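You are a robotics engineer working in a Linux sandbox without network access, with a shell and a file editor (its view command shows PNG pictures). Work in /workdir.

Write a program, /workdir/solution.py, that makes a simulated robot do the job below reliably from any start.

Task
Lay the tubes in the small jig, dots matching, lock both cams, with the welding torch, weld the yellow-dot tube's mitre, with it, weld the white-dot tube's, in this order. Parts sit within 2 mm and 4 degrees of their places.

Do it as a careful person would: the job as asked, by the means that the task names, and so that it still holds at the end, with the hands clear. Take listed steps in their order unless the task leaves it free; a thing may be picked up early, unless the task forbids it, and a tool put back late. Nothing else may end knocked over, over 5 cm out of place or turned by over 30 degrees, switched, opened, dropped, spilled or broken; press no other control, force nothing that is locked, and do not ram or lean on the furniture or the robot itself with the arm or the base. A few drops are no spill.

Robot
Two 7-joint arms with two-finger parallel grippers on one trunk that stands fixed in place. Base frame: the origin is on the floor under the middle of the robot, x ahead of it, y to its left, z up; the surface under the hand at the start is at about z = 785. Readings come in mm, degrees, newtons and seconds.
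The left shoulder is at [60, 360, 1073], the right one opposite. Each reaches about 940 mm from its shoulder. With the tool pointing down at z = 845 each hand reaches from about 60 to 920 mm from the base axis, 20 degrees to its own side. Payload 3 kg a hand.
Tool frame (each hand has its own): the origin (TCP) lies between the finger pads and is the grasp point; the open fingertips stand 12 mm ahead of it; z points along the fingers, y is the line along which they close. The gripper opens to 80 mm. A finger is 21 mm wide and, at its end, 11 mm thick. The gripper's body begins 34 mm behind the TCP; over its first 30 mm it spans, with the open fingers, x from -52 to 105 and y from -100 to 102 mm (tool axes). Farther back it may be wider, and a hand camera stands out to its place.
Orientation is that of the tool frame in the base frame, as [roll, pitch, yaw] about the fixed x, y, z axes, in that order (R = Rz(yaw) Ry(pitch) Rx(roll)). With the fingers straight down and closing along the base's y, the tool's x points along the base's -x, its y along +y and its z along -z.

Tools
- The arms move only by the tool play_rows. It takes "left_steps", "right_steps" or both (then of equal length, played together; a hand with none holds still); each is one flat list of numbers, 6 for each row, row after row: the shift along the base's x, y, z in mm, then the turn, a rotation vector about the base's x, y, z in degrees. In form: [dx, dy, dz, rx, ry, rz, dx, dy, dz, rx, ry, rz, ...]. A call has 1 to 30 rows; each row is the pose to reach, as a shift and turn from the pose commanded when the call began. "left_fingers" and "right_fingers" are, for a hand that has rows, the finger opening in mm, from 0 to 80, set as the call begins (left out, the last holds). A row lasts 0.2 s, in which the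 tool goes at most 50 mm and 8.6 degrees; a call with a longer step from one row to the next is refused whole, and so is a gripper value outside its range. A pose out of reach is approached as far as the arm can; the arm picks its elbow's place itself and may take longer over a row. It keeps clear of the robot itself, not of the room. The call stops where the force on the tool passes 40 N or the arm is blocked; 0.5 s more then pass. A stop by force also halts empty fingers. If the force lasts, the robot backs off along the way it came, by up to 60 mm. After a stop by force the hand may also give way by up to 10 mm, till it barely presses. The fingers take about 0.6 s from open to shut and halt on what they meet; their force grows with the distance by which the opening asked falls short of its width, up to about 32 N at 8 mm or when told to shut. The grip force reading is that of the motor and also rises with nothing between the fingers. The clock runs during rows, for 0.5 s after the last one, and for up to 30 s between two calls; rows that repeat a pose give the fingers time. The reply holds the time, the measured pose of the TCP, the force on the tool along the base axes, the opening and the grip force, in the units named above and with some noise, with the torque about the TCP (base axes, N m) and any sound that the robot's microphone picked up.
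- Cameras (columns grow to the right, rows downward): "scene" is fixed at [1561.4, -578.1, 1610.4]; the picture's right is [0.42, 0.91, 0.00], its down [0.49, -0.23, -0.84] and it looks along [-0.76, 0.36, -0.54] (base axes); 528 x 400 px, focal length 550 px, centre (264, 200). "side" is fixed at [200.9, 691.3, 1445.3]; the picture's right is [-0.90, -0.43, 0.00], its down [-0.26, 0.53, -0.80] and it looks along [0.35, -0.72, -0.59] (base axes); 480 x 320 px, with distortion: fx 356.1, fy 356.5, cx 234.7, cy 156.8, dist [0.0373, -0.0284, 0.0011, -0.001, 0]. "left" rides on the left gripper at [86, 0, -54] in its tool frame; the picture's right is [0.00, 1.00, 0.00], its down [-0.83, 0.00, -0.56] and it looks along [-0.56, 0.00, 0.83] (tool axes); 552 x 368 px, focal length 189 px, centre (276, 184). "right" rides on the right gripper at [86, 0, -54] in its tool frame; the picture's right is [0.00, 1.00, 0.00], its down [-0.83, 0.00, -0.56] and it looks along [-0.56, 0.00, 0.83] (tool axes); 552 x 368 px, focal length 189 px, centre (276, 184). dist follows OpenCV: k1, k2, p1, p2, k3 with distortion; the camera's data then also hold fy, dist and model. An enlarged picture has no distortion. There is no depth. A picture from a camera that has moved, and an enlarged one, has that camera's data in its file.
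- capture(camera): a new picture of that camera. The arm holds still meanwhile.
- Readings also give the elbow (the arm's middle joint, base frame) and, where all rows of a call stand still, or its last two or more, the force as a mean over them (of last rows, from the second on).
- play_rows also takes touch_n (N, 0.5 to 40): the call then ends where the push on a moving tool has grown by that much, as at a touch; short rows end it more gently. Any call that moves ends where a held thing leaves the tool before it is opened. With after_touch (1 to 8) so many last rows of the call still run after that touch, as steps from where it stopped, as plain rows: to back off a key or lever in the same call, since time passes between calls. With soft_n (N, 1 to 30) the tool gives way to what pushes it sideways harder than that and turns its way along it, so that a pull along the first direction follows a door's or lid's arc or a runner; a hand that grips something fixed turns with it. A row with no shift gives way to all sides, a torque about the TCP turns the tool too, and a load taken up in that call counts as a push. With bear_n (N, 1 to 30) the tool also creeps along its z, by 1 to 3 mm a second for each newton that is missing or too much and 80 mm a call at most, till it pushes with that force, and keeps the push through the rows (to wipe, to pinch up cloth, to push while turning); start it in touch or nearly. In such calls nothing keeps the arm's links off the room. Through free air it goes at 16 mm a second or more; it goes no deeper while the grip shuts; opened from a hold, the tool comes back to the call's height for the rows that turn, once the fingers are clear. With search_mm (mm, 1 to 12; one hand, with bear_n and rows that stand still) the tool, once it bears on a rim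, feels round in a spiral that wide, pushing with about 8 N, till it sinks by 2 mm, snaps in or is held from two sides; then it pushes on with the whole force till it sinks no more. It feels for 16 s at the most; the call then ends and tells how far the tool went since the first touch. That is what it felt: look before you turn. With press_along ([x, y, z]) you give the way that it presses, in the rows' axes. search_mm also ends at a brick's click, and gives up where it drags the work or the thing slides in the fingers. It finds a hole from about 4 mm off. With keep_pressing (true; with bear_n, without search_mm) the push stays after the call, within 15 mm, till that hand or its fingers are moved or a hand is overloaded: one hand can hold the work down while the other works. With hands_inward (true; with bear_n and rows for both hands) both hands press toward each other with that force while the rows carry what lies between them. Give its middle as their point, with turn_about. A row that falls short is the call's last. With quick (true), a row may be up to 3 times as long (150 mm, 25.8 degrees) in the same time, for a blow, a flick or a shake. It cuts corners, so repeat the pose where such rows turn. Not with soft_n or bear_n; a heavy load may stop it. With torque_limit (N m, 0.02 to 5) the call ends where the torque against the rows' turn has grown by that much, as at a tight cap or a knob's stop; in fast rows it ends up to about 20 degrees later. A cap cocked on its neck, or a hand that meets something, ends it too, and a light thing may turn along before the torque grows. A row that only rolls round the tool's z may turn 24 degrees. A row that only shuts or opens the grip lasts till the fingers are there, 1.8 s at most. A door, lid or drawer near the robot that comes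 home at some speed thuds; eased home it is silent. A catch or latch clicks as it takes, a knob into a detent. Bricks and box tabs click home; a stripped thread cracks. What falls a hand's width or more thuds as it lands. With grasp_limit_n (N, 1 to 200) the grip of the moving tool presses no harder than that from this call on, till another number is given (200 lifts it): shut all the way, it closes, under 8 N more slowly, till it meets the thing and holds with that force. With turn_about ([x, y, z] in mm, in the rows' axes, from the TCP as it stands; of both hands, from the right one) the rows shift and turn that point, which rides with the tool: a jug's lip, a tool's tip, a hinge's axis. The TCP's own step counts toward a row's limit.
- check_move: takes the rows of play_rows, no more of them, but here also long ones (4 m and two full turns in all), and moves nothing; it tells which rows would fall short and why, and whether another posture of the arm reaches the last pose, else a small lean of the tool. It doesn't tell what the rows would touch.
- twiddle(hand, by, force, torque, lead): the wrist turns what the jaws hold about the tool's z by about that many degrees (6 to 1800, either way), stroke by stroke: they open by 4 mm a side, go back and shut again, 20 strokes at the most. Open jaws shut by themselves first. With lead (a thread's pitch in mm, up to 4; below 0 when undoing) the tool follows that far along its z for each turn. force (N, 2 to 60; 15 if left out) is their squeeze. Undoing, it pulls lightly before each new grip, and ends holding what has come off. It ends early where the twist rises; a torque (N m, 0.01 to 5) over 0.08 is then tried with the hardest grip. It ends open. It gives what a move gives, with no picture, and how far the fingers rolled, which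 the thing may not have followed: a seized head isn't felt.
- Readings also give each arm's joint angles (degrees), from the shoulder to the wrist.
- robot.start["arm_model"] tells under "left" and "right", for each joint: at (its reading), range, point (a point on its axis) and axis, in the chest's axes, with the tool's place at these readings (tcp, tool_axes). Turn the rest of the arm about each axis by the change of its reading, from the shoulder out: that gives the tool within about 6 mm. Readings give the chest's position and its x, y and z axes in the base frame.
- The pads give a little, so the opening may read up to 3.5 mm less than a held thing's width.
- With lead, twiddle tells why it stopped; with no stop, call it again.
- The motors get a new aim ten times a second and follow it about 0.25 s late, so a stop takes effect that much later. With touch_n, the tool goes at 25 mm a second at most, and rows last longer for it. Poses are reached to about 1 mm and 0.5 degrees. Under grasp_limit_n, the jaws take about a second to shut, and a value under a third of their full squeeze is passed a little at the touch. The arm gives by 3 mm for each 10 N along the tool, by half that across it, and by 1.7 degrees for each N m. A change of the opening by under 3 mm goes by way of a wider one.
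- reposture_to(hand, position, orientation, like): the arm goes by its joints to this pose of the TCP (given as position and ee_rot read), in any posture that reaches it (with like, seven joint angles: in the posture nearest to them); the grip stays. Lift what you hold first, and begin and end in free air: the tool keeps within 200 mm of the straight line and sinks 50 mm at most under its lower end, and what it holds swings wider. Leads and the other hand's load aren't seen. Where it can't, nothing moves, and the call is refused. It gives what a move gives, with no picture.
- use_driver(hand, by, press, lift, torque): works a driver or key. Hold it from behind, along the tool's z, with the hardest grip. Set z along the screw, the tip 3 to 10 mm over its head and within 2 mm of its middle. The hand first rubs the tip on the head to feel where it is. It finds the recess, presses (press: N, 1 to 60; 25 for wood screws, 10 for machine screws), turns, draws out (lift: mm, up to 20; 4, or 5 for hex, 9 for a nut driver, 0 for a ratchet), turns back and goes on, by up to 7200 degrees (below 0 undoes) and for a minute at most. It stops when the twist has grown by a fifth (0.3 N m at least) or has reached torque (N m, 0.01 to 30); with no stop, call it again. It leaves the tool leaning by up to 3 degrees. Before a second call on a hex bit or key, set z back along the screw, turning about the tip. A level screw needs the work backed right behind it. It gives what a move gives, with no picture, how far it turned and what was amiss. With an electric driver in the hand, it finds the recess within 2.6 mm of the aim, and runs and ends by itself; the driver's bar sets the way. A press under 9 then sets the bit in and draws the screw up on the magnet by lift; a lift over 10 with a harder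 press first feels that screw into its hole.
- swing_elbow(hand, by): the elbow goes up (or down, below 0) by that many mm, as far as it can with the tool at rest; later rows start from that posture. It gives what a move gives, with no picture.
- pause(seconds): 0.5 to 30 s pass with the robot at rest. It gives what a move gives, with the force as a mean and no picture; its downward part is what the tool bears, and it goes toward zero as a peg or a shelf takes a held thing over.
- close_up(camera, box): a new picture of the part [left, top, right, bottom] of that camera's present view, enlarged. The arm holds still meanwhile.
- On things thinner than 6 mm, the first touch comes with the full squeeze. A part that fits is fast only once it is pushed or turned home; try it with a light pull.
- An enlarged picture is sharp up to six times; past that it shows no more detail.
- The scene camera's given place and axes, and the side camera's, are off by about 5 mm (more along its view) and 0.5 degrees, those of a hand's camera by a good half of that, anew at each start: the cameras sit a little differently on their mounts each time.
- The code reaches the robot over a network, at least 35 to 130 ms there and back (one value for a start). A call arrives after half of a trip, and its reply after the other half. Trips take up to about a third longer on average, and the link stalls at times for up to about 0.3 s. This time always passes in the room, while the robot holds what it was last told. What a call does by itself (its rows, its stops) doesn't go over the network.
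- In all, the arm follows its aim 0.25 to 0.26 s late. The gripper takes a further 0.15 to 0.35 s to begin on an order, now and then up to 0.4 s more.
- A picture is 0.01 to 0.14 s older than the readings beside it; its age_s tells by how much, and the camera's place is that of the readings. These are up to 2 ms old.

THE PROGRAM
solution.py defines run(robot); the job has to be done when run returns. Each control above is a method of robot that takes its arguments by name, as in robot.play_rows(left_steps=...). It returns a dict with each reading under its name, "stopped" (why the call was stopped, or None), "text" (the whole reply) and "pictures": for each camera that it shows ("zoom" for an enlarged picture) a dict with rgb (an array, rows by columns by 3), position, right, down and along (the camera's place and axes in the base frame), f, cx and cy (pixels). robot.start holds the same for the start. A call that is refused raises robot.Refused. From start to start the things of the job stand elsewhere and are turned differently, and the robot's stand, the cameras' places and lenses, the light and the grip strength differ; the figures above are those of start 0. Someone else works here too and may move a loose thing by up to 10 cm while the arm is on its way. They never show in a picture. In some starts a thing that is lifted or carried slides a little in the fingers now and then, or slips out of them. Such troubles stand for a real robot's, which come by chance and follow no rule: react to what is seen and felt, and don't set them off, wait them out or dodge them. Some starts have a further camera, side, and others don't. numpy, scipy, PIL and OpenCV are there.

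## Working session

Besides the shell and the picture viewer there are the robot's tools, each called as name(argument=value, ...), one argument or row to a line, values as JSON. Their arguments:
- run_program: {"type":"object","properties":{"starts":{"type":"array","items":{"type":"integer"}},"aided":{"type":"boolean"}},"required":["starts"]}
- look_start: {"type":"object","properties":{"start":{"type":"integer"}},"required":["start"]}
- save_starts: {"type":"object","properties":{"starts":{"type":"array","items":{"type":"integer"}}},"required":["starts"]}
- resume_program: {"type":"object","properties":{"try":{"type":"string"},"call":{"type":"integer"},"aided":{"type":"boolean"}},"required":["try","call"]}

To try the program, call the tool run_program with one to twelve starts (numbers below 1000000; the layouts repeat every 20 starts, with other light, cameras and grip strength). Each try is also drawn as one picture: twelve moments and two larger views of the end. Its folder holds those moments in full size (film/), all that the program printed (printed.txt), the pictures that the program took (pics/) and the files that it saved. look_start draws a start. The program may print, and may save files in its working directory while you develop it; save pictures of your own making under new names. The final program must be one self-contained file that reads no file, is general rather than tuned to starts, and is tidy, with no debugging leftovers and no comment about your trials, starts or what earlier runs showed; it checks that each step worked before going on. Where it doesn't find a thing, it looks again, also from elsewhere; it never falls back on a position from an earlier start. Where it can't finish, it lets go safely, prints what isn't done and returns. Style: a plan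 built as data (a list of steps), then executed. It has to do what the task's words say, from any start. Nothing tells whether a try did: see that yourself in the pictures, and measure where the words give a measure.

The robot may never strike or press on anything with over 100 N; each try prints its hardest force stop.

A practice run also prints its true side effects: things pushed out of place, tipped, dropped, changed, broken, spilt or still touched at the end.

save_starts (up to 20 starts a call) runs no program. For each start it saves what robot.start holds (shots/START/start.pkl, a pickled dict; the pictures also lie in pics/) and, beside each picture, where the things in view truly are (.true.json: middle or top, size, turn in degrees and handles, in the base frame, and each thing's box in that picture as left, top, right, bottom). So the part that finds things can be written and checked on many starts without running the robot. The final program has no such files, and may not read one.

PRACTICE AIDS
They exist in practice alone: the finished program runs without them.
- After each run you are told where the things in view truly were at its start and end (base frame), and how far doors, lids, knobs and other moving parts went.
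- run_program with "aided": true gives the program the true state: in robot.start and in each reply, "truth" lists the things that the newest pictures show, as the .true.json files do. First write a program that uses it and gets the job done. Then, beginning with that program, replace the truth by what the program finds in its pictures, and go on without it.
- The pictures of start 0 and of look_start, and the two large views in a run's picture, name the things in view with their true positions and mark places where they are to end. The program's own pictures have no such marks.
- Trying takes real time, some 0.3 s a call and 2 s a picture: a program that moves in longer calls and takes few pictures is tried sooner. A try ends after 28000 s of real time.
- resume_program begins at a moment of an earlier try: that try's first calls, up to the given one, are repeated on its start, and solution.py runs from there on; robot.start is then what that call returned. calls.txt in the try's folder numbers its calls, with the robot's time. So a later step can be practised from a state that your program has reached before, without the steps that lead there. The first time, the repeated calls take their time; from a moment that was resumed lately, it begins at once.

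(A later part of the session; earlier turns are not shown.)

```bash
cd /workdir; ls; wc -l src/*.py main.py solution.py; cat build.sh
```

```text
beads.pkl
beads.py
beads41.pkl
build.sh
d1.py
dev.py
e4.py
e6.py
ev.py
hook.py
kin.py
lg.py
lib1.py
lw.py
main.py
mont.py
old
pics
rebuild.py
rep.py
res.py
runs
shots
solution.py
src
stage1.py
start0
survey.py
t1.py
t10.py
t11.py
t12.py
t13.py
t14.py
t15.py
t16.py
t17.py
t18.py
t19.py
t2.py
t20.py
t21.py
t22.py
t23.py
t24.py
t25.py
t26.py
t27.py
t28.py
t29.py
t3.py
t30.py
t31.py
t32.py
t33.py
t34.py
t35.py
t36.py
t37.py
t38.py
t39.py
t4.py
t40.py
t41.py
t42.py
t43.py
t44.py
t45.py
t46.py
t47.py
t48.py
t49.py
t5.py
t50.py
t51.py
t52.py
t6.py
t7.py
t8.py
t9.py
tacks.py
torques.npy
tq.py
v
wv.py
x1.py
x10.py
x11.py
x12.py
x13.py
x2.py
x3.py
x4.py
x5.py
x6.py
x7.py
x8.py
x9.py
   116 src/a_core.py
   121 src/b_dots.py
    90 src/c_shapes.py
   141 src/d_parts.py
   120 src/e_torch.py
    55 src/f_jig.py
   197 src/g_arms.py
   684 src/h_job.py
  1524 main.py
  1611 solution.py
  4659 total
#!/bin/bash
cd /workdir; cat src/[a-h]_*.py > main.py; cat main.py hook.py "$@" > solution.py; python3 -c "import solution"
```

```bash
cd /workdir; cat src/h_job.py
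```

```text
# ---------------------------------------------------------------- the job

ATTEMPTS = 5
HANDLINGS = 30
PART_OPENING = 35.0
CARRY_HEIGHT = 52.0
FINGERTIP = 12.0
# The part of the table beside the jig where the parts lie, in the jig's frame.
FREE_X, FREE_Y = (-175.0, 115.0), (215.0, 620.0)
TORCH_GRIP = Pose([13.0, 0.0, 1.5], rotation(z=180))
TWIST_PIVOT = np.array([-10.5, 0.0, -1.5])
# A stance is the heading, pitch and lean of the hand that holds the torch.
PLAIN_STANCE = np.array([12.0, 44.0, 2.0])
STANCE_LIMITS = ([-14, 40, -7], [17, 74, 14])
# The cable's torque about the fingers' closing line: where the torch doesn't creep, and per degree of stance.
NEUTRAL_TORQUE = -0.045
TORQUE_SLOPES = np.array([-0.0065, -0.0035, 0.011])
TRIGGER_OPENING = 70.0
# Where a left finger waits, 3 mm off the trigger, in the torch's frame; it pushes along the tool's -y.
TRIGGER_SPOT = Pose([-14.0, 30.0, 2.0], rotation(z=-10) @ DOWN)
FINGER_IN_TOOL = Pose([-8.0, 32.0, 0.0])
TRIGGER_READY, TRIGGER_PRESSED = 4.2, 10.0
STAND_OFF = Pose([0.0, 0.0, -260.0])
TIP_HEIGHT = 1.5
# How far the tip gives way, in the right tool's axes, as the trigger is pressed.
TIP_GIVE = np.array([0.7, 1.0, 0.0])
# A run is a start and an end along a seam and the step per row. The arc must not burn between calls, so the rows
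# of one call set the pace of the first run; a quick second one fills in where the arm hurried.
WELD_STEP = (DIAGONAL - 2.0) / (MAX_ROWS - 2)
WELD_RUNS = [(1.0, DIAGONAL - 1.0, WELD_STEP), (6.5, DIAGONAL - 6.5, 2.0)]


def torch_turn(heading, pitch, roll, lean=0.0):
    """Orientation of the torch: tail to `heading`, raised by `pitch`, trigger rolled under, tail leant right."""
    return rotation(z=heading) @ rotation(y=-pitch) @ rotation(x=180 + roll) @ rotation(y=lean)


class Job:
    def __init__(self, robot):
        self.rig = Rig(robot)
        self.left, self.right = self.rig.left, self.rig.right
        self.jig = None
        self.cable_on_jig = False
        self.places = {}
        self.seated = set()
        self.last_touched = []
        self.handlings_left = HANDLINGS
        self.torch_home = None
        self.torch_in_hand = None
        self.screw_in_hand = None
        self.trigger_depth = TRIGGER_PRESSED

    # ------------------------------------------------------------ finding the jig

    def park(self, hand):
        hand.travel(Pose([540.0, 440.0 * hand.sign, CLEAR_Z + 150], DOWN))

    def find_jig(self):
        self.park(self.left)
        for x, y, yaw in [(560, -120, 20), (640, 40, 50), (450, -40, 0), (600, -320, -20)]:
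            view = self.right.look(np.array([x, y, TABLE_Z]), 400, yaw, 12, radius=280)
            self.jig = search_jig(view, (x, y), 300, 300)
            if self.jig is not None:
                break
        else:
            raise Setback('the jig was not found')
        views = self.calibrate(self.right, [(210, 0, 35), (200, -50, 20), (190, 110, 20)])
        self.cable_on_jig = np.mean([cable_across(view, self.jig) for view in views]) > 0.5

    def calibrate(self, hand, viewpoints):
        """Measure the hand's camera and the jig together, with more pictures while they disagree."""
        middle, pictures = self.jig @ [0, 45, 0], []
        for extra_turn in (0, 25, -25):
            for distance, yaw, slant in viewpoints:
                pictures.append(hand.look(middle, distance, hand.azimuth(middle) + yaw + extra_turn, slant).picture)
            result = calibrate(pictures, self.jig)
            if result is not None:
                hand.mount, self.jig = result
                return [View(picture, hand.mount) for picture in pictures]
        raise Setback("the jig's dots could not be measured")

    def clear_jig(self):
        """Get the right arm out of the way, and with it the torch's cable if that lies on the jig."""
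        if self.cable_on_jig:
            self.take_torch()
        else:
            self.park(self.right)

    def measure_jig(self):
        self.calibrate(self.left, [(200, 60, 22), (220, 0, 45), (190, -55, 25), (190, -125, 20)])

    # ------------------------------------------------------------ finding the parts

    def other_parts(self, part):
        known = {**self.places, **{other: self.jig @ other.seat for other in self.seated}}
        return [pose for other, pose in known.items() if other is not part]

    def survey(self, part, middle, turn):
        """Look at a place from three sides and note the loose parts there; returns the pose of one, or None."""
        def possible(pose):
            x, y, _ = self.jig.inverse @ pose.p
            clear = all(axis_gap(pose, other) > SECTION - 5 for other in self.other_parts(part))
            return clear and x < 150 and y > -120 and pose.p[2] > TABLE_Z + 9

        self.left.untwist()
        views = [self.left.look(middle, 370, yaw + turn, slant, radius=240)
                 for yaw, slant in [(-160, 25), (-90, 30), (20, 22)]]
        found = {other: search_part(views, other, middle) for other in PARTS if other not in self.seated}
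        self.places.update({other: pose for other, pose in found.items() if pose})
        pose = self.places.pop(part, None)
        if pose and (self.jig.inverse @ pose.p)[1] > FREE_Y[0] + 10:
            return pose
        return search_fallen(views, part, middle, possible)

    def find_part(self, part):
        """Where a loose part lies: as seen earlier, or near where it was let go, on the table or on the jig."""
        pose = self.places.pop(part, None)
        middles = [*self.last_touched, self.jig @ [-20, 390, 15], self.jig @ [0, 130, 15]]
        for turn, middle in product((0, 35, -20), middles):
            pose = pose or self.survey(part, middle, turn)
        if pose is None:
            raise Setback(f'the {part.name} was not found')
        self.last_touched = []
        return pose

    # ------------------------------------------------------------ putting a fallen or hemmed-in part right

    def room(self, part, pose):
        """How far a part's axis is from the other parts and from the rim of the free table."""
        x, y, _ = (self.jig.inverse @ pose @ AXIS).T
        rims = [x.min() - FREE_X[0], FREE_X[1] - x.max(), y.min() - FREE_Y[0], FREE_Y[1] - y.max()]
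        return min(rims + [axis_gap(pose, other) for other in self.other_parts(part)])

    def let_go(self, opening):
        self.left.set_fingers(opening)
        self.left.move(self.left.pose.raised(35), speed=15)
        self.last_touched = [self.left.pose.at_height(TABLE_Z + SECTION).p]

    def set_down(self, part, grip):
        """Put the held part on a free place of the table; returns its pose there, or None if it slipped."""
        def cost(spot):
            tool = spot @ grip
            effort = 0.02 * norm(tool.p - hand.pose.p) + 40 * (hand.wrist_strain(tool) / 150) ** 4
            return effort - min(self.room(part, spot), 70) - min(hand.spare_reach(tool), 50)

        hand = self.left
        spot = min((self.jig @ Pose([x, y, SECTION / 2 - PLATE_THICKNESS])
                    for x, y in product(range(-70, 41, 10), range(260, 561, 10))), key=cost)
        down, height = spot @ grip, min(hand.pose.p[2] + 62, CLEAR_Z - 15)
        if hand.move(hand.pose.at_height(height), down.at_height(height), down.raised(25), speed=30):
            hand.feel_toward(down.raised(-3), 6)
        landed = hand.gap > SECTION - 3 and abs(hand.pose.p[2] - down.p[2]) < 5
        self.let_go(hand.gap + 10 if hand.gap > SECTION else PART_OPENING)
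        return spot if landed else None

    def bear_along(self, touch, shift):
        """Set the shut fingertips on a part and draw them along while they bear down on it."""
        hand = self.left
        hand.move(touch.raised(30))
        hand.set_fingers(0)
        if hand.move(touch.raised(6), exact=True, touch_n=6) and hand.feel_toward(touch.raised(-4), 3, step=1.5) > 1.5:
            hand.follow([hand.pose.shifted(share * shift) for share in np.linspace(-0.1, 1, 22).clip(0)], bear_n=6)
        hand.move(hand.pose.shifted(6 * unit(shift)).raised(40))

    def drag_clear(self, part, pose, touch):
        """Draw a part that can't be gripped toward where it has most room."""
        shift = max((rotation(z=angle) @ [30, 0, 0] for angle in range(0, 360, 30)),
                    key=lambda shift: self.room(part, pose.shifted(shift)))
        self.bear_along(touch, shift)
        self.last_touched = [pose.p + shift]

    def rearrange(self, part, pose):
        """Take a part to a free place and, if its dot isn't up, tip it over one edge so that the dot rises."""
        hand, lying = self.left, frame_along(pose.p, pose.R[:, 0])
        if lying.R[:, 1] @ pose.R[:, 2] > 0:
            lying = lying @ Pose(R=rotation(z=180))
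        _, dot_aside, dot_up = lying.R.T @ pose.R[:, 2]
        width = SECTION * (abs(dot_aside) + abs(dot_up))
        side = min((0, 180), key=lambda side: max(hand.wrist_strain(Pose(pose.p, rotation(z=yaw + side) @ DOWN))
                                                  for yaw in (lying.yaw, self.jig.yaw)))
        upright = rotation(z=lying.yaw + side) @ DOWN
        hand.untwist()
        for along in (0, 30, -30):
            hold = Pose(lying @ [along, 0, 0], upright).raised(FINGERTIP - 1)
            hand.travel(hold.raised(40), fingers=width + 11)
            if hand.feel_toward(hold, 8, step=5) < 5:
                hand.set_fingers(0)
                if SECTION - 3 < hand.gap < DIAGONAL + 2:
                    break
                hand.set_fingers(width + 11)
        else:
            hand.move(hand.pose.raised(40))
            return self.drag_clear(part, pose, Pose(pose.p, upright).raised(width / 2 + FINGERTIP))
        spot = self.set_down(part, lying.inverse @ hand.pose)
        if spot and dot_up < 0.3 and width < SECTION + 6:
            edge = spot @ Pose([0, SECTION / 2, SECTION / 2], rotation(x=-16))
            self.bear_along(edge @ Pose([0, 2, FINGERTIP], rotation(z=side) @ DOWN), 30 * spot.R[:, 1])

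    # ------------------------------------------------------------ laying the parts

    def choose_grip(self, part, pose):
        """Tool pose in the part's frame; it leans toward the shoulder where the seat is far off."""
        def grip(side, lean):
            along = 0.0 if part is BAR else -8.0 - lean
            return Pose([along, 0.0, 11.5], rotation(y=-lean) @ rotation(z=side) @ DOWN)

        seat = self.jig @ part.seat
        side = min((0, 180) if part is BAR else (0,),
                   key=lambda side: max(self.left.wrist_strain(place @ grip(side, 0)) for place in (pose, seat)))
        lean = next((lean for lean in range(0, 15, 2) if self.left.spare_reach(seat @ grip(side, lean)) > 20), 15)
        return grip(side, lean)

    def pick_part(self, part, pose):
        """Take hold of a part after a last look at it; returns the grip, or None if it isn't held."""
        hand, grip = self.left, self.choose_grip(part, pose)
        hand.untwist()
        above = (pose @ grip).raised(32)
        if not hand.travel(above, fingers=PART_OPENING):
            if not (hand.straighten(above.raised(120)) and hand.move(above)):
                return None
        pose = sight_part(hand.picture(), part, pose)
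        if pose is None:
            return None
        if not hand.move((pose @ grip).raised(20), exact=True, touch_n=8):
            return None
        if hand.feel_toward(pose @ grip, 8, step=5) > 3:
            return None
        hand.set_fingers(0)
        if abs(hand.gap - SECTION) > 3:
            hand.set_fingers(PART_OPENING)
            return None
        return pose.inverse @ hand.pose

    def holds_part(self):
        return abs(self.left.gap - SECTION) < 3

    def look_at_grip(self, part, grip):
        """The grip as the camera sees it now."""
        view = self.left.picture()
        pose = self.left.pose @ grip.inverse
        pose, _ = fit([Edges(view, 4.0)], part.shape, pose, (4, 0, 2, 0, 3, 0), grip.p)
        pose, quality = fit([Edges(view, 1.2)], part.shape, pose, (1, 0.3, 0.7, 0.3, 1, 0.2), grip.p)
        return pose.inverse @ self.left.pose

    def seat_part(self, part, grip):
        """Carry the held part to its slot and lower it in; False if it didn't go down."""
        hand, seat = self.left, self.jig @ part.seat
        back = self.jig.R[:, 1]
        lead, slack = (2.5, 2.5) if part is BAR else (5.0, 1.5)
        over = (seat @ grip).shifted(lead * back).raised(CARRY_HEIGHT)
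        hand.move(hand.pose.at_height(over.p[2]), over, speed=35)
        for aside, shift in [(0.0, 0.0), (-1.5, 0.5), (1.5, 0.5), (0.0, -1.2), (0.0, 1.5)]:
            if not self.holds_part():
                return False
            grip = self.look_at_grip(part, grip)
            down = (seat @ grip).shifted(self.jig.R @ [aside, slack + shift, 0])
            near = down.shifted((lead - slack) * back)
            if hand.move(near.raised(35), near.raised(20), down.raised(20), speed=10, exact=True, touch_n=10):
                if hand.feel_toward(down.raised(-2), 10) < 4:
                    if part is BAR:
                        hand.feel_toward(hand.pose.shifted(-(slack + shift + 1.5) * back).raised(1), 7, step=1.5)
                    return True
            hand.move(over, speed=15)
        return False

    def is_seated(self, part, view):
        seat = self.jig @ part.seat
        pose = sight_part(view, part, seat)
        if pose is None:
            return False
        x, y, _ = self.jig.inverse @ pose.p - part.seat.p
        return abs(x) < 2.0 and -2.0 < y < (2.5 if part is BAR else 4.5) and seat.gap_to(pose)[1] < 3

    def lay_from(self, part, pose):
        """Take a part that lies dot up to its slot; False if it isn't there afterwards."""
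        grip = self.pick_part(part, pose)
        if grip is None:
            self.last_touched = [pose.p]
            return False
        if not self.seat_part(part, grip) and self.holds_part():
            self.set_down(part, grip)
            self.restore_parts()
            return False
        self.let_go(PART_OPENING)
        return self.is_seated(part, self.left.picture())

    def lay(self, part):
        tried = None
        while self.handlings_left > 0:
            self.handlings_left -= 1
            pose = self.find_part(part)
            if pose.R[2, 2] < 0.98 or (tried and norm(pose.p - tried.p) < 4):
                self.rearrange(part, pose)
                tried = None
            elif self.lay_from(part, pose):
                self.seated.add(part)
                self.last_touched = []
                return
            else:
                tried = pose
        raise Setback(f'the {part.name} could not be seated')

    def stray_parts(self):
        """The laid parts that none of three looks shows in their places."""
        unseen = [part for part in PARTS if part in self.seated]
        for yaw, slant in [(-90, 45), (-60, 25), (-125, 25)]:
            if unseen:
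                view = self.left.look(self.jig @ [0, 40, SECTION], 170, yaw, slant)
< truncated lines 311-381 >
...sed(35))
        if hand.feel_toward(pose @ TORCH_GRIP, 10, step=5) < 4:
            hand.set_fingers(0)
            self.torch_in_hand = TORCH_GRIP.inverse
        if self.holds_torch():
            self.torch_home = self.torch_home or pose
            hand.move(*self.lifting_path(pose), speed=22, turn=6)
        if not self.holds_torch():
            hand.set_fingers(60)

    def lifting_path(self, rest):
        """Tool poses that raise the torch and only then stand it up, so that its cable unwinds."""
        place, heading = (rest @ TORCH_GRIP).p, rest.yaw
        stages = [(50, heading, 4, 0), (130, heading, 8, 0), (200, heading, 14, 40),
                  (250, heading - 5, 22, 80), (330, self.jig.yaw + 14, 44, 90)]
        return [Pose(place + [0, 0, rise], torch_turn(*angles) @ TORCH_GRIP.R) for rise, *angles in stages]

    def track_torch(self):
        """Follow the torch in the fingers by the screw on its handle; False if it has to be measured anew."""
        pivot = Pose(TWIST_PIVOT)
        view = View(self.right.picture().picture, self.right.mount, pivot.inverse @ CAMERA_IN_TOOL)
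        before, seen = self.screw_in_hand, find_screw(view)
        self.screw_in_hand = seen
        if seen is None:
            return False
        if before is not None:
            eye, ray = view.pose.p, unit(seen - view.pose.p)
            swung = eye - ray * (ray @ eye + np.sqrt(max((ray @ eye) ** 2 - eye @ eye + before @ before, 0)))
            if abs(swung[1] - before[1]) < 1.2 and norm(swung - seen) < 1.3:
                # A twist that carries the screw along the line of sight is told poorly from a slide.
                trust = [1.0, min(3 * abs(ray @ unit(before)), 1.0), 1.0]
                swing = Pose(R=Rotation.from_rotvec(np.cross(unit(before), unit(swung)) * trust).as_matrix())
                self.torch_in_hand, self.screw_in_hand = pivot @ swing @ pivot.inverse @ self.torch_in_hand, swung
                return True
        square = pivot.inverse @ TORCH_GRIP.inverse
        along, _, aside = square @ SCREW
        slide = np.sqrt(max(seen[0] ** 2 + seen[2] ** 2 - aside ** 2, 0)) - along
        twist = bearing([along + slide, aside]) - bearing(seen[[0, 2]])
        self.torch_in_hand = (pivot @ Pose(R=rotation(y=twist)) @ Pose(R=rotation(z=bearing([along, seen[1]])))
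                              @ square.shifted([slide, 0, 0]))
        return False

    def take_torch(self):
        for _ in range(ATTEMPTS):
            if not self.holds_torch():
                self.pick_torch()
        if not self.holds_torch():
            raise Setback('the torch could not be picked up')

    @property
    def twist(self):
        """Degrees by which the torch has turned in the fingers, its nozzle toward the right hand's camera."""
        return bearing([-self.torch_in_hand.R[0, 0], self.torch_in_hand.R[2, 0]])

    @property
    def tip(self):
        return self.right.pose @ self.torch_in_hand @ WIRE_TIP

    def creep_since(self, earlier):
        """How far the tip has moved with the torch's turning in the fingers since an earlier hold."""
        return norm(self.torch_in_hand @ WIRE_TIP - earlier @ WIRE_TIP)

    def tool_for(self, tip, turn):
        """The pose of the tool, turned as given, that puts the wire's tip at a point."""
        return Pose(tip, turn) @ Pose(-(self.torch_in_hand @ WIRE_TIP))

    def put_torch_back(self):
        if not self.holds_torch():
            return
        hand, down = self.right, self.torch_home @ TORCH_GRIP
        self.park(self.left)
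        hand.move(*self.lifting_path(self.torch_home)[:0:-1], down.raised(90), speed=22, turn=6)
        hand.feel_toward(down.raised(-2), 15, step=5)
        hand.set_fingers(60)
        self.torch_in_hand = None
        hand.move(hand.pose.raised(100), speed=25)

    def torch_is_home(self):
        pose, home = self.find_torch(), self.torch_home
        return pose is not None and norm(pose.p - home.p) < 30 and abs(wrap(pose.yaw - home.yaw)) < 20

    def return_torch(self):
        self.put_torch_back()
        if not self.torch_is_home():
            self.take_torch()
            self.put_torch_back()
            if not self.torch_is_home():
                raise Setback('the torch does not lie where it was found')

    def withdraw(self):
        self.park(self.left)
        self.park(self.right)

    def free_left_hand(self):
        """After a setback: leave the torch, or lower and release what the left hand holds."""
        hand = self.left
        if hand.pose.R[2, 2] > -0.4:
            self.back_away()
        elif hand.gap > 10 and hand.reading('grip_force') > 10:
            hand.feel_toward(hand.pose.at_height(TABLE_Z + FINGERTIP), 6, step=5)
            self.let_go(hand.gap + 10)

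    # ------------------------------------------------------------ welding

    def seam_point(self, part, along, height=TIP_HEIGHT):
        """A point over the top of a tube's mitre, `along` mm from the frame's outer corner."""
        inward = along / np.sqrt(2)
        return self.jig @ [np.sign(part.seat.p[0]) * (80 - inward), inward - 12.5, SECTION + height]

    def stance_turn(self, stance):
        heading, pitch, lean = stance
        return torch_turn(self.jig.yaw + heading, pitch, 90, lean) @ TORCH_GRIP.R

    def better_stance(self, part, stance, strain):
        """A stance that relieves the strain of the cable felt in another one, with the whole seam within reach."""
        def faults(other):
            tools = [self.tool_for(self.seam_point(part, along), self.stance_turn(other)) for along in (-5, DIAGONAL)]
            right = min(self.right.spare_reach(tool) for tool in tools)
            left = min(self.left.spare_reach(tool @ self.torch_in_hand @ TRIGGER_SPOT @ FINGER_IN_TOOL.inverse)
                       for tool in tools)
            return np.r_[(other - PLAIN_STANCE) / [10, 12, 10], (strain + TORQUE_SLOPES @ (other - stance)) / 0.008,
                         max(60 - right, 0) / 8, max(25 - left, 0) / 3]

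        return least_squares(faults, stance, bounds=STANCE_LIMITS).x

    def face_torch(self, goal, opening):
        """Bring the left hand level with the torch, then straight toward it until 50 mm short of a pose."""
        hand, far = self.left, goal @ STAND_OFF
        hand.move(Pose(far.p, hand.pose.R), fingers=opening)
        return hand.reposture(far, [100, 80, -105]) and hand.move(goal @ Pose([0, 0, -50]), speed=35)

    def back_away(self):
        """Draw the level left hand straight back from the torch and turn its fingers down."""
        hand = self.left
        hand.move(hand.pose @ STAND_OFF, speed=30)
        hand.straighten(Pose(hand.pose.p, rotation(z=-60) @ DOWN))

    def square_torch(self):
        """Push the torch's tail back with the left fingertips, after the cable has turned it in the fingers."""
        goal = self.right.pose @ TORCH_GRIP.inverse @ Pose([56.0, 0.0, HANDLE_RADIUS + 8], DOWN)
        if self.face_torch(goal, 0):
            self.left.feel_toward(goal, 14, step=4)
        self.back_away()
        self.torch_in_hand, self.screw_in_hand = TORCH_GRIP.inverse, None
        self.track_torch()

    def hover(self, part):
        """Hold the torch over a seam in a stance in which it rests in the fingers; False if it doesn't."""
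        spot, stance, strain, askew = self.seam_point(part, DIAGONAL / 2, 40), PLAIN_STANCE, 0.0, False
        self.track_torch()
        for tries in range(ATTEMPTS + 3):
            stance = self.better_stance(part, stance, strain)
            if not self.right.move(self.tool_for(spot, self.stance_turn(stance)), speed=25, turn=5):
                return False
            if not self.holds_torch():
                return False
            self.right.raise_elbow()
            if askew:
                self.square_torch()
            self.track_torch()
            before = self.torch_in_hand
            strain = np.clip(0.6 * (self.right.mean_torque()[1] - NEUTRAL_TORQUE), -0.05, 0.05)
            steady = self.track_torch() and self.creep_since(before) < 0.3 + 0.1 * tries
            askew = self.screw_in_hand is None or self.twist > 8
            if askew:
                strain += 6 * TORQUE_SLOPES[2]
            elif steady and norm(self.tip - spot) < 6 and (abs(strain) < 0.015 or tries > 1):
                return True
        return False

    def measure_tip(self):
        """Refine how the torch sits in the right hand from two views by the left camera; False if it can't."""
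        hand, before = self.left, self.torch_in_hand
        middle = self.right.pose @ before @ (WIRE_TIP - 45 * NOZZLE_AXIS)
        hand.untwist()
        views = [hand.look(middle, 325, hand.azimuth(middle) + yaw, 52, radius=80, above=0).within(self.right.pose)
                 for yaw in (12, -48)]
        if not self.track_torch() or self.creep_since(before) > 1.5:
            return False
        measured = sight_nozzle(views, self.torch_in_hand, TORCH_GRIP.p)
        self.torch_in_hand = measured or self.torch_in_hand
        return measured is not None

    def trigger_pose(self, push, turn=None):
        """Left tool pose with the trigger pushed; the right fingers centre the handle exactly."""
        torch = self.torch_in_hand.shifted([0, -(self.torch_in_hand @ TORCH_GRIP.p)[1], 0])
        spot = self.right.pose @ torch @ TRIGGER_SPOT
        return Pose(spot.p, spot.R if turn is None else turn) @ FINGER_IN_TOOL.inverse @ Pose([0, -push, 0])

    def guide_torch(self, shifts, pushes):
        """Shift both hands together, row by row, with the trigger pushed as listed."""
        left = [self.trigger_pose(push, self.left.pose.R).shifted(shift) for push, shift in zip(pushes, shifts)]
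        return self.rig.play({self.right: [self.right.pose.shifted(shift) for shift in shifts], self.left: left})

    def line_up(self, part, along):
        """Bring the tip to a spot of the seam, arriving in the direction of travel as the joints stick a little."""
        spot = self.seam_point(part, along) - self.right.pose.R @ TIP_GIVE
        run_up = self.seam_point(part, 6) - self.seam_point(part, 0)
        for tolerance in (0.0, 0.6, 0.7, 0.8, 1.0, 1.2, 1.5):
            if not self.track_torch() or not self.holds_torch():
                return False
            miss = spot - self.tip
            if norm(miss * [1, 1, 0.4]) < tolerance:
                return True
            way = np.linspace(np.zeros(3), miss - run_up, int(min(norm(miss) / 3, 20)) + 3)[1:]
            if not self.guide_torch([*way, *np.linspace(miss - run_up, miss, 7)[1:]],
                                    [2.0] * len(way) + [*np.linspace(2.0, TRIGGER_READY, 6)]):
                return False
        return False

    def weld_run(self, part, start, end, step):
        """One pull of the trigger along a stretch of a seam; the push is deepened if the switch didn't click."""
        spots = np.r_[np.linspace(start, end, round((end - start) / step) + 1), end]
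        pushes = [self.trigger_depth + 2] + [self.trigger_depth] * (len(spots) - 2) + [0.0]
        self.guide_torch([self.seam_point(part, spot) - self.seam_point(part, start) for spot in spots], pushes)
        if 'click' not in self.rig.readings['text']:
            self.trigger_depth += 0.8

    def weld_runs(self, part, runs):
        """Lay a left finger on the trigger and make the runs as far as the torch stays put; False if none was made."""
        near, made = self.tool_for(self.seam_point(part, runs[0][0], 12), self.right.pose.R), 0
        if self.right.move(near, speed=10, touch_n=5):
            rest = self.trigger_pose(0)
            if self.face_torch(rest, TRIGGER_OPENING) and self.left.feel_toward(rest, 5, step=5) < 5:
                while made < len(runs) and self.line_up(part, runs[made][0]):
                    self.weld_run(part, *runs[made])
                    made += 1
                self.left.move(self.left.pose @ Pose([0, 3, 0]))
            self.back_away()
        self.right.move(self.right.pose.raised(30), self.right.pose.shifted([0, -170, 50]), speed=20)
        return made > 0

    def bare_stretches(self, part):
        """The stretches of a seam that show no bead from either of two sides."""
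        spots = np.arange(1.0, DIAGONAL - 1)
        seam = np.array([self.seam_point(part, spot, 0.5) for spot in spots])
        covered = np.zeros(len(spots), bool)
        for yaw, slant in [(-90, 36), (-60, 28)]:
            covered |= bead_shows(self.left.look(seam.mean(0), 220, yaw, slant, radius=30), seam)
            gaps = np.flatnonzero(np.diff(np.r_[True, covered, True])).reshape(-1, 2)
            stretches = [(spots[first] - 0.5, spots[past - 1] - 0.7) for first, past in gaps if past - first > 2]
            if not stretches:
                break
        self.left.move(self.left.pose.shifted([0, 150, 80]))
        return stretches

    def weld(self, part):
        runs, failures = WELD_RUNS, 0
        for _ in range(ATTEMPTS + 2):
            self.take_torch()
            if self.hover(part) and self.measure_tip() and self.weld_runs(part, runs):
                runs = [(*stretch, WELD_STEP) for stretch in self.bare_stretches(part)]
                if not runs:
                    return
            else:
                failures += 1
                if failures % 2 == 0:
                    self.put_torch_back()
        raise Setback(f"the {part.name}'s mitre could not be welded")


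PLAN = [
    ('find the jig', Job.find_jig),
    ('clear the way to the jig', Job.clear_jig),
    ('measure the jig', Job.measure_jig),
    ('lay the red-dot bar', Job.lay, BAR),
    ('lay the yellow-dot tube', Job.lay, YELLOW),
    ('lay the white-dot tube', Job.lay, WHITE),
    ('put back any part that was knocked', Job.restore_parts),
    ('lock the yellow cam', Job.lock, YELLOW_CAM),
    ('lock the white cam', Job.lock, WHITE_CAM),
    ('check the parts', Job.check_parts),
    ('take the torch', Job.take_torch),
    ("weld the yellow-dot tube's mitre", Job.weld, YELLOW),
    ("weld the white-dot tube's mitre", Job.weld, WHITE),
    ('put the torch back', Job.return_torch),
    ('take the hands clear', Job.withdraw),
]
WIND_DOWN = [
    ('free the left hand', Job.free_left_hand),
    ('lay the torch down', Job.put_torch_back),
    ('take the hands clear', Job.withdraw),
]


def perform(job, title, action, *arguments):
    """Run one step; False if it failed."""
    try:
        action(job, *arguments)
    except (Setback, job.rig.robot.Refused) as reason:
        print(f'Could not {title}: {reason}.')
        return False
    return True


def run(robot):
    job = Job(robot)
    for number, step in enumerate(PLAN):
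        if not perform(job, *step):
            for closing_step in WIND_DOWN:
                perform(job, *closing_step)
            print('Not done: ' + '; '.join(title for title, *_ in PLAN[number:-1] or [step]) + '.')
            return
    print('The job is done.')
```

```bash
cd /workdir; sed -n 305,385p src/h_job.py; cat src/g_arms.py
```

```text
    def stray_parts(self):
        """The laid parts that none of three looks shows in their places."""
        unseen = [part for part in PARTS if part in self.seated]
        for yaw, slant in [(-90, 45), (-60, 25), (-125, 25)]:
            if unseen:
                view = self.left.look(self.jig @ [0, 40, SECTION], 170, yaw, slant)
                unseen = [part for part in unseen if not self.is_seated(part, view)]
        return unseen

    def restore_parts(self):
        for part in self.stray_parts():
            self.seated.discard(part)
            self.last_touched = [self.jig @ part.seat.p]
            self.lay(part)

    # ------------------------------------------------------------ locking the cams

    def lock(self, cam):
        hand = self.left

        def grip(angle):
            return self.jig @ cam.knob(angle) @ Pose([0, 0, 3.5], rotation(z=90 - 90 * cam.side) @ DOWN)

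        def seen_angle():
            return cam_angle(hand.picture(), self.jig, cam)[0]

        hand.untwist()
        hand.travel(grip(0).at_height(CLEAR_Z), fingers=30)
        for _ in range(3):
            angle = max(seen_angle(), 0.0)
            if angle > 84:
                return
            hand.move(grip(angle).raised(25), exact=True)
            if hand.feel_toward(grip(angle), 8, step=5) < 3:
                hand.set_fingers(0)
                if 14 < hand.gap < 21:
                    hand.follow([grip(a) for a in np.linspace(angle, 91.5, 29)] + [grip(91.5)])
                hand.set_fingers(30)
            hand.move(hand.pose.at_height(CLEAR_Z), speed=25)
        if seen_angle() <= 84:
            raise Setback(f'the {cam.colour} cam did not lock')

    def check_parts(self):
        strays = self.stray_parts()
        if strays:
            raise Setback(f'the {strays[0].name} is off its place')
        self.park(self.left)

    # ------------------------------------------------------------ handling the torch

    def find_torch(self):
        middle = self.jig @ [-30, -230, 15]
        for yaw, slant in [(20, 8), (80, 15), (-40, 15)]:
            view = self.right.look(middle, 400, yaw, slant, radius=290)
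            pose, quality = search_torch([view], middle, 220, 240)
            if quality > 0.42:
                return pose
        return None

    def holds_torch(self):
        return self.torch_in_hand is not None and abs(self.right.gap - 2 * HANDLE_RADIUS + 2.5) < 4

    def pick_torch(self):
        hand = self.right
        self.torch_in_hand = self.screw_in_hand = None
        self.park(self.left)
        pose = self.find_torch()
        if pose is None:
            return
        pose = Pose(pose.p, torch_turn(pose.yaw, 0, 0))
        hand.travel((pose @ TORCH_GRIP).raised(55), fingers=60)
        view = hand.picture()
        pose, _ = fit([Edges(view, 3.0)], HANDLE, pose, (4, 3, 0, 0, 0, 2))
        pose, quality = fit([Edges(view, 1.5)], HANDLE, pose, (2, 1, 0, 0, 0, 0.5))
        if quality < 0.4:
            return
        hand.move((pose @ TORCH_GRIP).raised(35))
        if hand.feel_toward(pose @ TORCH_GRIP, 10, step=5) < 4:
            hand.set_fingers(0)
            self.torch_in_hand = TORCH_GRIP.inverse
        if self.holds_torch():


# ---------------------------------------------------------------- the arms

class Setback(Exception):
    """A step could not be done."""


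MAX_ROWS = 30
CLEAR_Z = TABLE_Z + 120.0
WRIST = np.array([0.0, 0.0, -207.0])


def viewpoint(target, distance, yaw, slant, above):
    """Tool pose whose camera sees `target` `slant` degrees off the vertical and `above` its own axis."""
    R = rotation(z=yaw) @ rotation(y=CAMERA_PITCH - slant - above) @ DOWN
    sight = rotation(z=yaw) @ rotation(y=-slant) @ [0.0, 0.0, -1.0]
    return Pose(target - distance * sight - R @ CAMERA_IN_TOOL.p, R)


class Rig:
    """The robot and its latest readings."""

    def __init__(self, robot):
        self.robot, self.readings = robot, robot.start
        self.left, self.right = Hand(self, 'left'), Hand(self, 'right')

    def play(self, paths, **options):
        """Run one call along {hand: poses}; False if it was stopped."""
        for hand, poses in paths.items():
            now = hand.pose
            rows = [np.r_[pose.p - now.p, rotation_vector(pose.R @ now.R.T)] for pose in poses]
            options[hand.side + '_steps'] = np.concatenate(rows).tolist()
        self.readings = self.robot.play_rows(**options)
        return not self.readings['stopped']


class Hand:
    """One arm with its gripper and camera."""

    def __init__(self, rig, side):
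        self.rig, self.side, self.sign = rig, side, 1 if side == 'left' else -1
        self.shoulder = np.array(rig.readings['chest position']) + [60.0, 360.0 * self.sign, 0.0]
        self.mount = np.zeros(7)

    def reading(self, name):
        return self.rig.readings[f'{self.side}_{name}']

    @property
    def pose(self):
        turn = Rotation.from_euler('xyz', self.reading('ee_rot'), degrees=True)
        return Pose(self.reading('position'), turn.as_matrix())

    @property
    def gap(self):
        return self.reading('finger_gap')

    def azimuth(self, point):
        return bearing(point - self.shoulder)

    def wrist_roll(self, pose):
        """About what the last joint reads at a pose, within the turn that it can make."""
        return wrap(self.sign * (bearing(pose.R[:, 1]) - 90 - self.azimuth(pose.p)) + 45) - 45

    def wrist_strain(self, pose):
        """How far, in degrees, the last joint is from the middle of its range at a pose."""
        return abs(self.wrist_roll(pose) + 45)

    def spare_reach(self, pose):
        """How far, in mm, the arm is from being stretched at a pose."""
        wrist = pose @ WRIST - self.shoulder
        along = wrist @ pose.R[:, 2]
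        return 719.0 - np.hypot(along, norm(wrist - along * pose.R[:, 2]) - 88.0)

    def route(self, goals, speed, turn):
        """Rows through the goals, easing into each, the way round that the wrist allows."""
        start, rows = self.pose, []
        joint = self.reading('joint angles')[6]
        roll = joint + wrap(self.wrist_roll(start) - joint)
        for goal in goals:
            spin = wrap(bearing(goal.R[:, 1]) - bearing(start.R[:, 1]))
            roll += self.sign * (spin - self.azimuth(goal.p) + self.azimuth(start.p))
            if abs(spin) > 30:
                unwind = 360 * round((self.wrist_roll(goal) - roll) / 360)
                roll, spin = roll + unwind, spin + self.sign * unwind
            tilt = rotation_vector(rotation(z=-spin) @ goal.R @ start.R.T)
            count = int(1.5 * max(norm(goal.p - start.p) / speed, (abs(spin) + norm(tilt)) / turn)) + 1
            for t in np.arange(1, count + 1) / count:
                s = t * t * (3 - 2 * t)
                rows.append(Pose(start.p + s * (goal.p - start.p),
                                 rotation(z=s * spin) @ rotation(*(s * tilt)) @ start.R))
            start = goal
        return rows

    def follow(self, rows, fingers=None, **options):
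        """Play any number of rows; False if they were stopped or the arm fell well short."""
        if fingers is not None:
            options[self.side + '_fingers'] = fingers
        calls = -(-len(rows) // MAX_ROWS)
        size = -(-len(rows) // calls)
        for first in range(0, len(rows), size):
            chunk = rows[first:first + size]
            distance, angle = self.pose.gap_to(chunk[0])
            if distance > 49 or angle > 8.5:
                chunk = (self.route(chunk[:1], 45, 8) + chunk[1:])[:MAX_ROWS]
            if not self.rig.play({self: chunk}, **options) or not self.is_at(chunk[-1], 15, 8):
                return False
        return True

    def is_at(self, pose, distance, angle):
        return all(np.less(self.pose.gap_to(pose), (distance, angle)))

    def move(self, *goals, speed=45.0, turn=8.0, exact=False, **options):
        """Go through the goals in straight lines; False if the hand didn't get there."""
        arrived = self.follow(self.route(goals, speed, turn) + [goals[-1]], **options)
        for _ in range(2 if exact else 0):
            if arrived and not self.is_at(goals[-1], 0.4, 0.2):
                arrived = self.follow([goals[-1]] * 2, **options)
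        return arrived

    def feel_toward(self, goal, force, step=3.0):
        """Go slowly toward a pose till something is touched; returns the distance left."""
        start = self.pose
        count = int(norm(goal.p - start.p) / step) + 1
        self.follow([Pose(start.p + (goal.p - start.p) * (k + 1) / count, goal.R) for k in range(count)],
                    touch_n=force)
        return norm(goal.p - self.pose.p)

    def set_fingers(self, opening):
        self.follow([self.pose] * 4, fingers=opening)

    def travel(self, goal, **options):
        """Take the empty hand to a pose, passing over what stands on the table."""
        start = self.pose
        stops = [pose.at_height(CLEAR_Z) for pose in (start, goal) if pose.p[2] < CLEAR_Z - 5]
        arrived = self.move(*stops, goal, **options)
        if self.rig.readings['stopped']:
            raise Setback(f'the {self.side} arm met something on its way')
        return arrived

    def reposture(self, goal, wrist):
        """Reach a pose by way of the joints, elbow on top and the last three near `wrist`; False if refused."""
        like = [-self.sign * self.azimuth(goal @ WRIST), 20, 0, 110, *wrist]
        try:
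            self.rig.readings = self.rig.robot.reposture_to(
                hand=self.side, position=goal.p.tolist(), like=like,
                orientation=Rotation.from_matrix(goal.R).as_euler('xyz', degrees=True).tolist())
        except self.rig.robot.Refused:
            return False
        return True

    def straighten(self, goal):
        """Reach a pose high up, fingers down, in the arm's plain posture; False if refused."""
        self.move(self.pose.at_height(max(self.pose.p[2], goal.p[2])))
        return self.reposture(goal, [0, 55, self.wrist_roll(goal)])

    def untwist(self):
        """Bring the arm back to its plain posture if the shoulder or the forearm has wound up."""
        _, _, shoulder, _, forearm, _, _ = self.reading('joint angles')
        if abs(shoulder) > 60 or abs(forearm) > 100:
            self.straighten(self.pose.at_height(max(self.pose.p[2], CLEAR_Z + 100)))

    def raise_elbow(self):
        """Swing the elbow back up if it has sunk to the side."""
        if abs(self.reading('joint angles')[2]) > 55:
            self.rig.readings = self.rig.robot.swing_elbow(hand=self.side, by=150)

    def rest(self):
        self.rig.readings = self.rig.robot.pause(seconds=0.5)

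    def mean_torque(self, count=6):
        """The torque on the resting tool, in its own axes."""
        total = np.zeros(3)
        for _ in range(count):
            self.rest()
            total += self.reading('ft_torque')
        return total / count @ self.pose.R

    def picture(self, around=None, radius=0.0):
        """A view from rest: the whole picture, or enlarged to a ball round a point."""
        self.rest()
        if around is None:
            return View(self.rig.robot.capture(camera=self.side)['pictures'][self.side], self.mount)
        ball = (self.pose @ CAMERA_IN_TOOL).inverse @ (around + radius * np.vstack([np.eye(3), -np.eye(3)]))
        pixels = np.clip(ball[:, :2] / np.maximum(ball[:, 2:], 1) * 189.3 + [276, 184], 0, [552, 368])
        if np.ptp(pixels, axis=0).min() < 20:
            return self.picture()
        box = np.r_[pixels.min(0), pixels.max(0)].astype(int).tolist()
        return View(self.rig.robot.close_up(camera=self.side, box=box)['pictures']['zoom'], self.mount)

    def look(self, target, distance, yaw, slant, radius=None, above=15.0):
        """Go to a viewpoint, drawn in if it is out of reach, and take a picture."""
        goal = viewpoint(target, distance, yaw, slant, above)
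        while self.spare_reach(goal) < 20:
            goal = goal.shifted(10 * unit(self.shoulder - goal.p))
        self.travel(goal)
        return self.picture(target, radius) if radius else self.picture()
```

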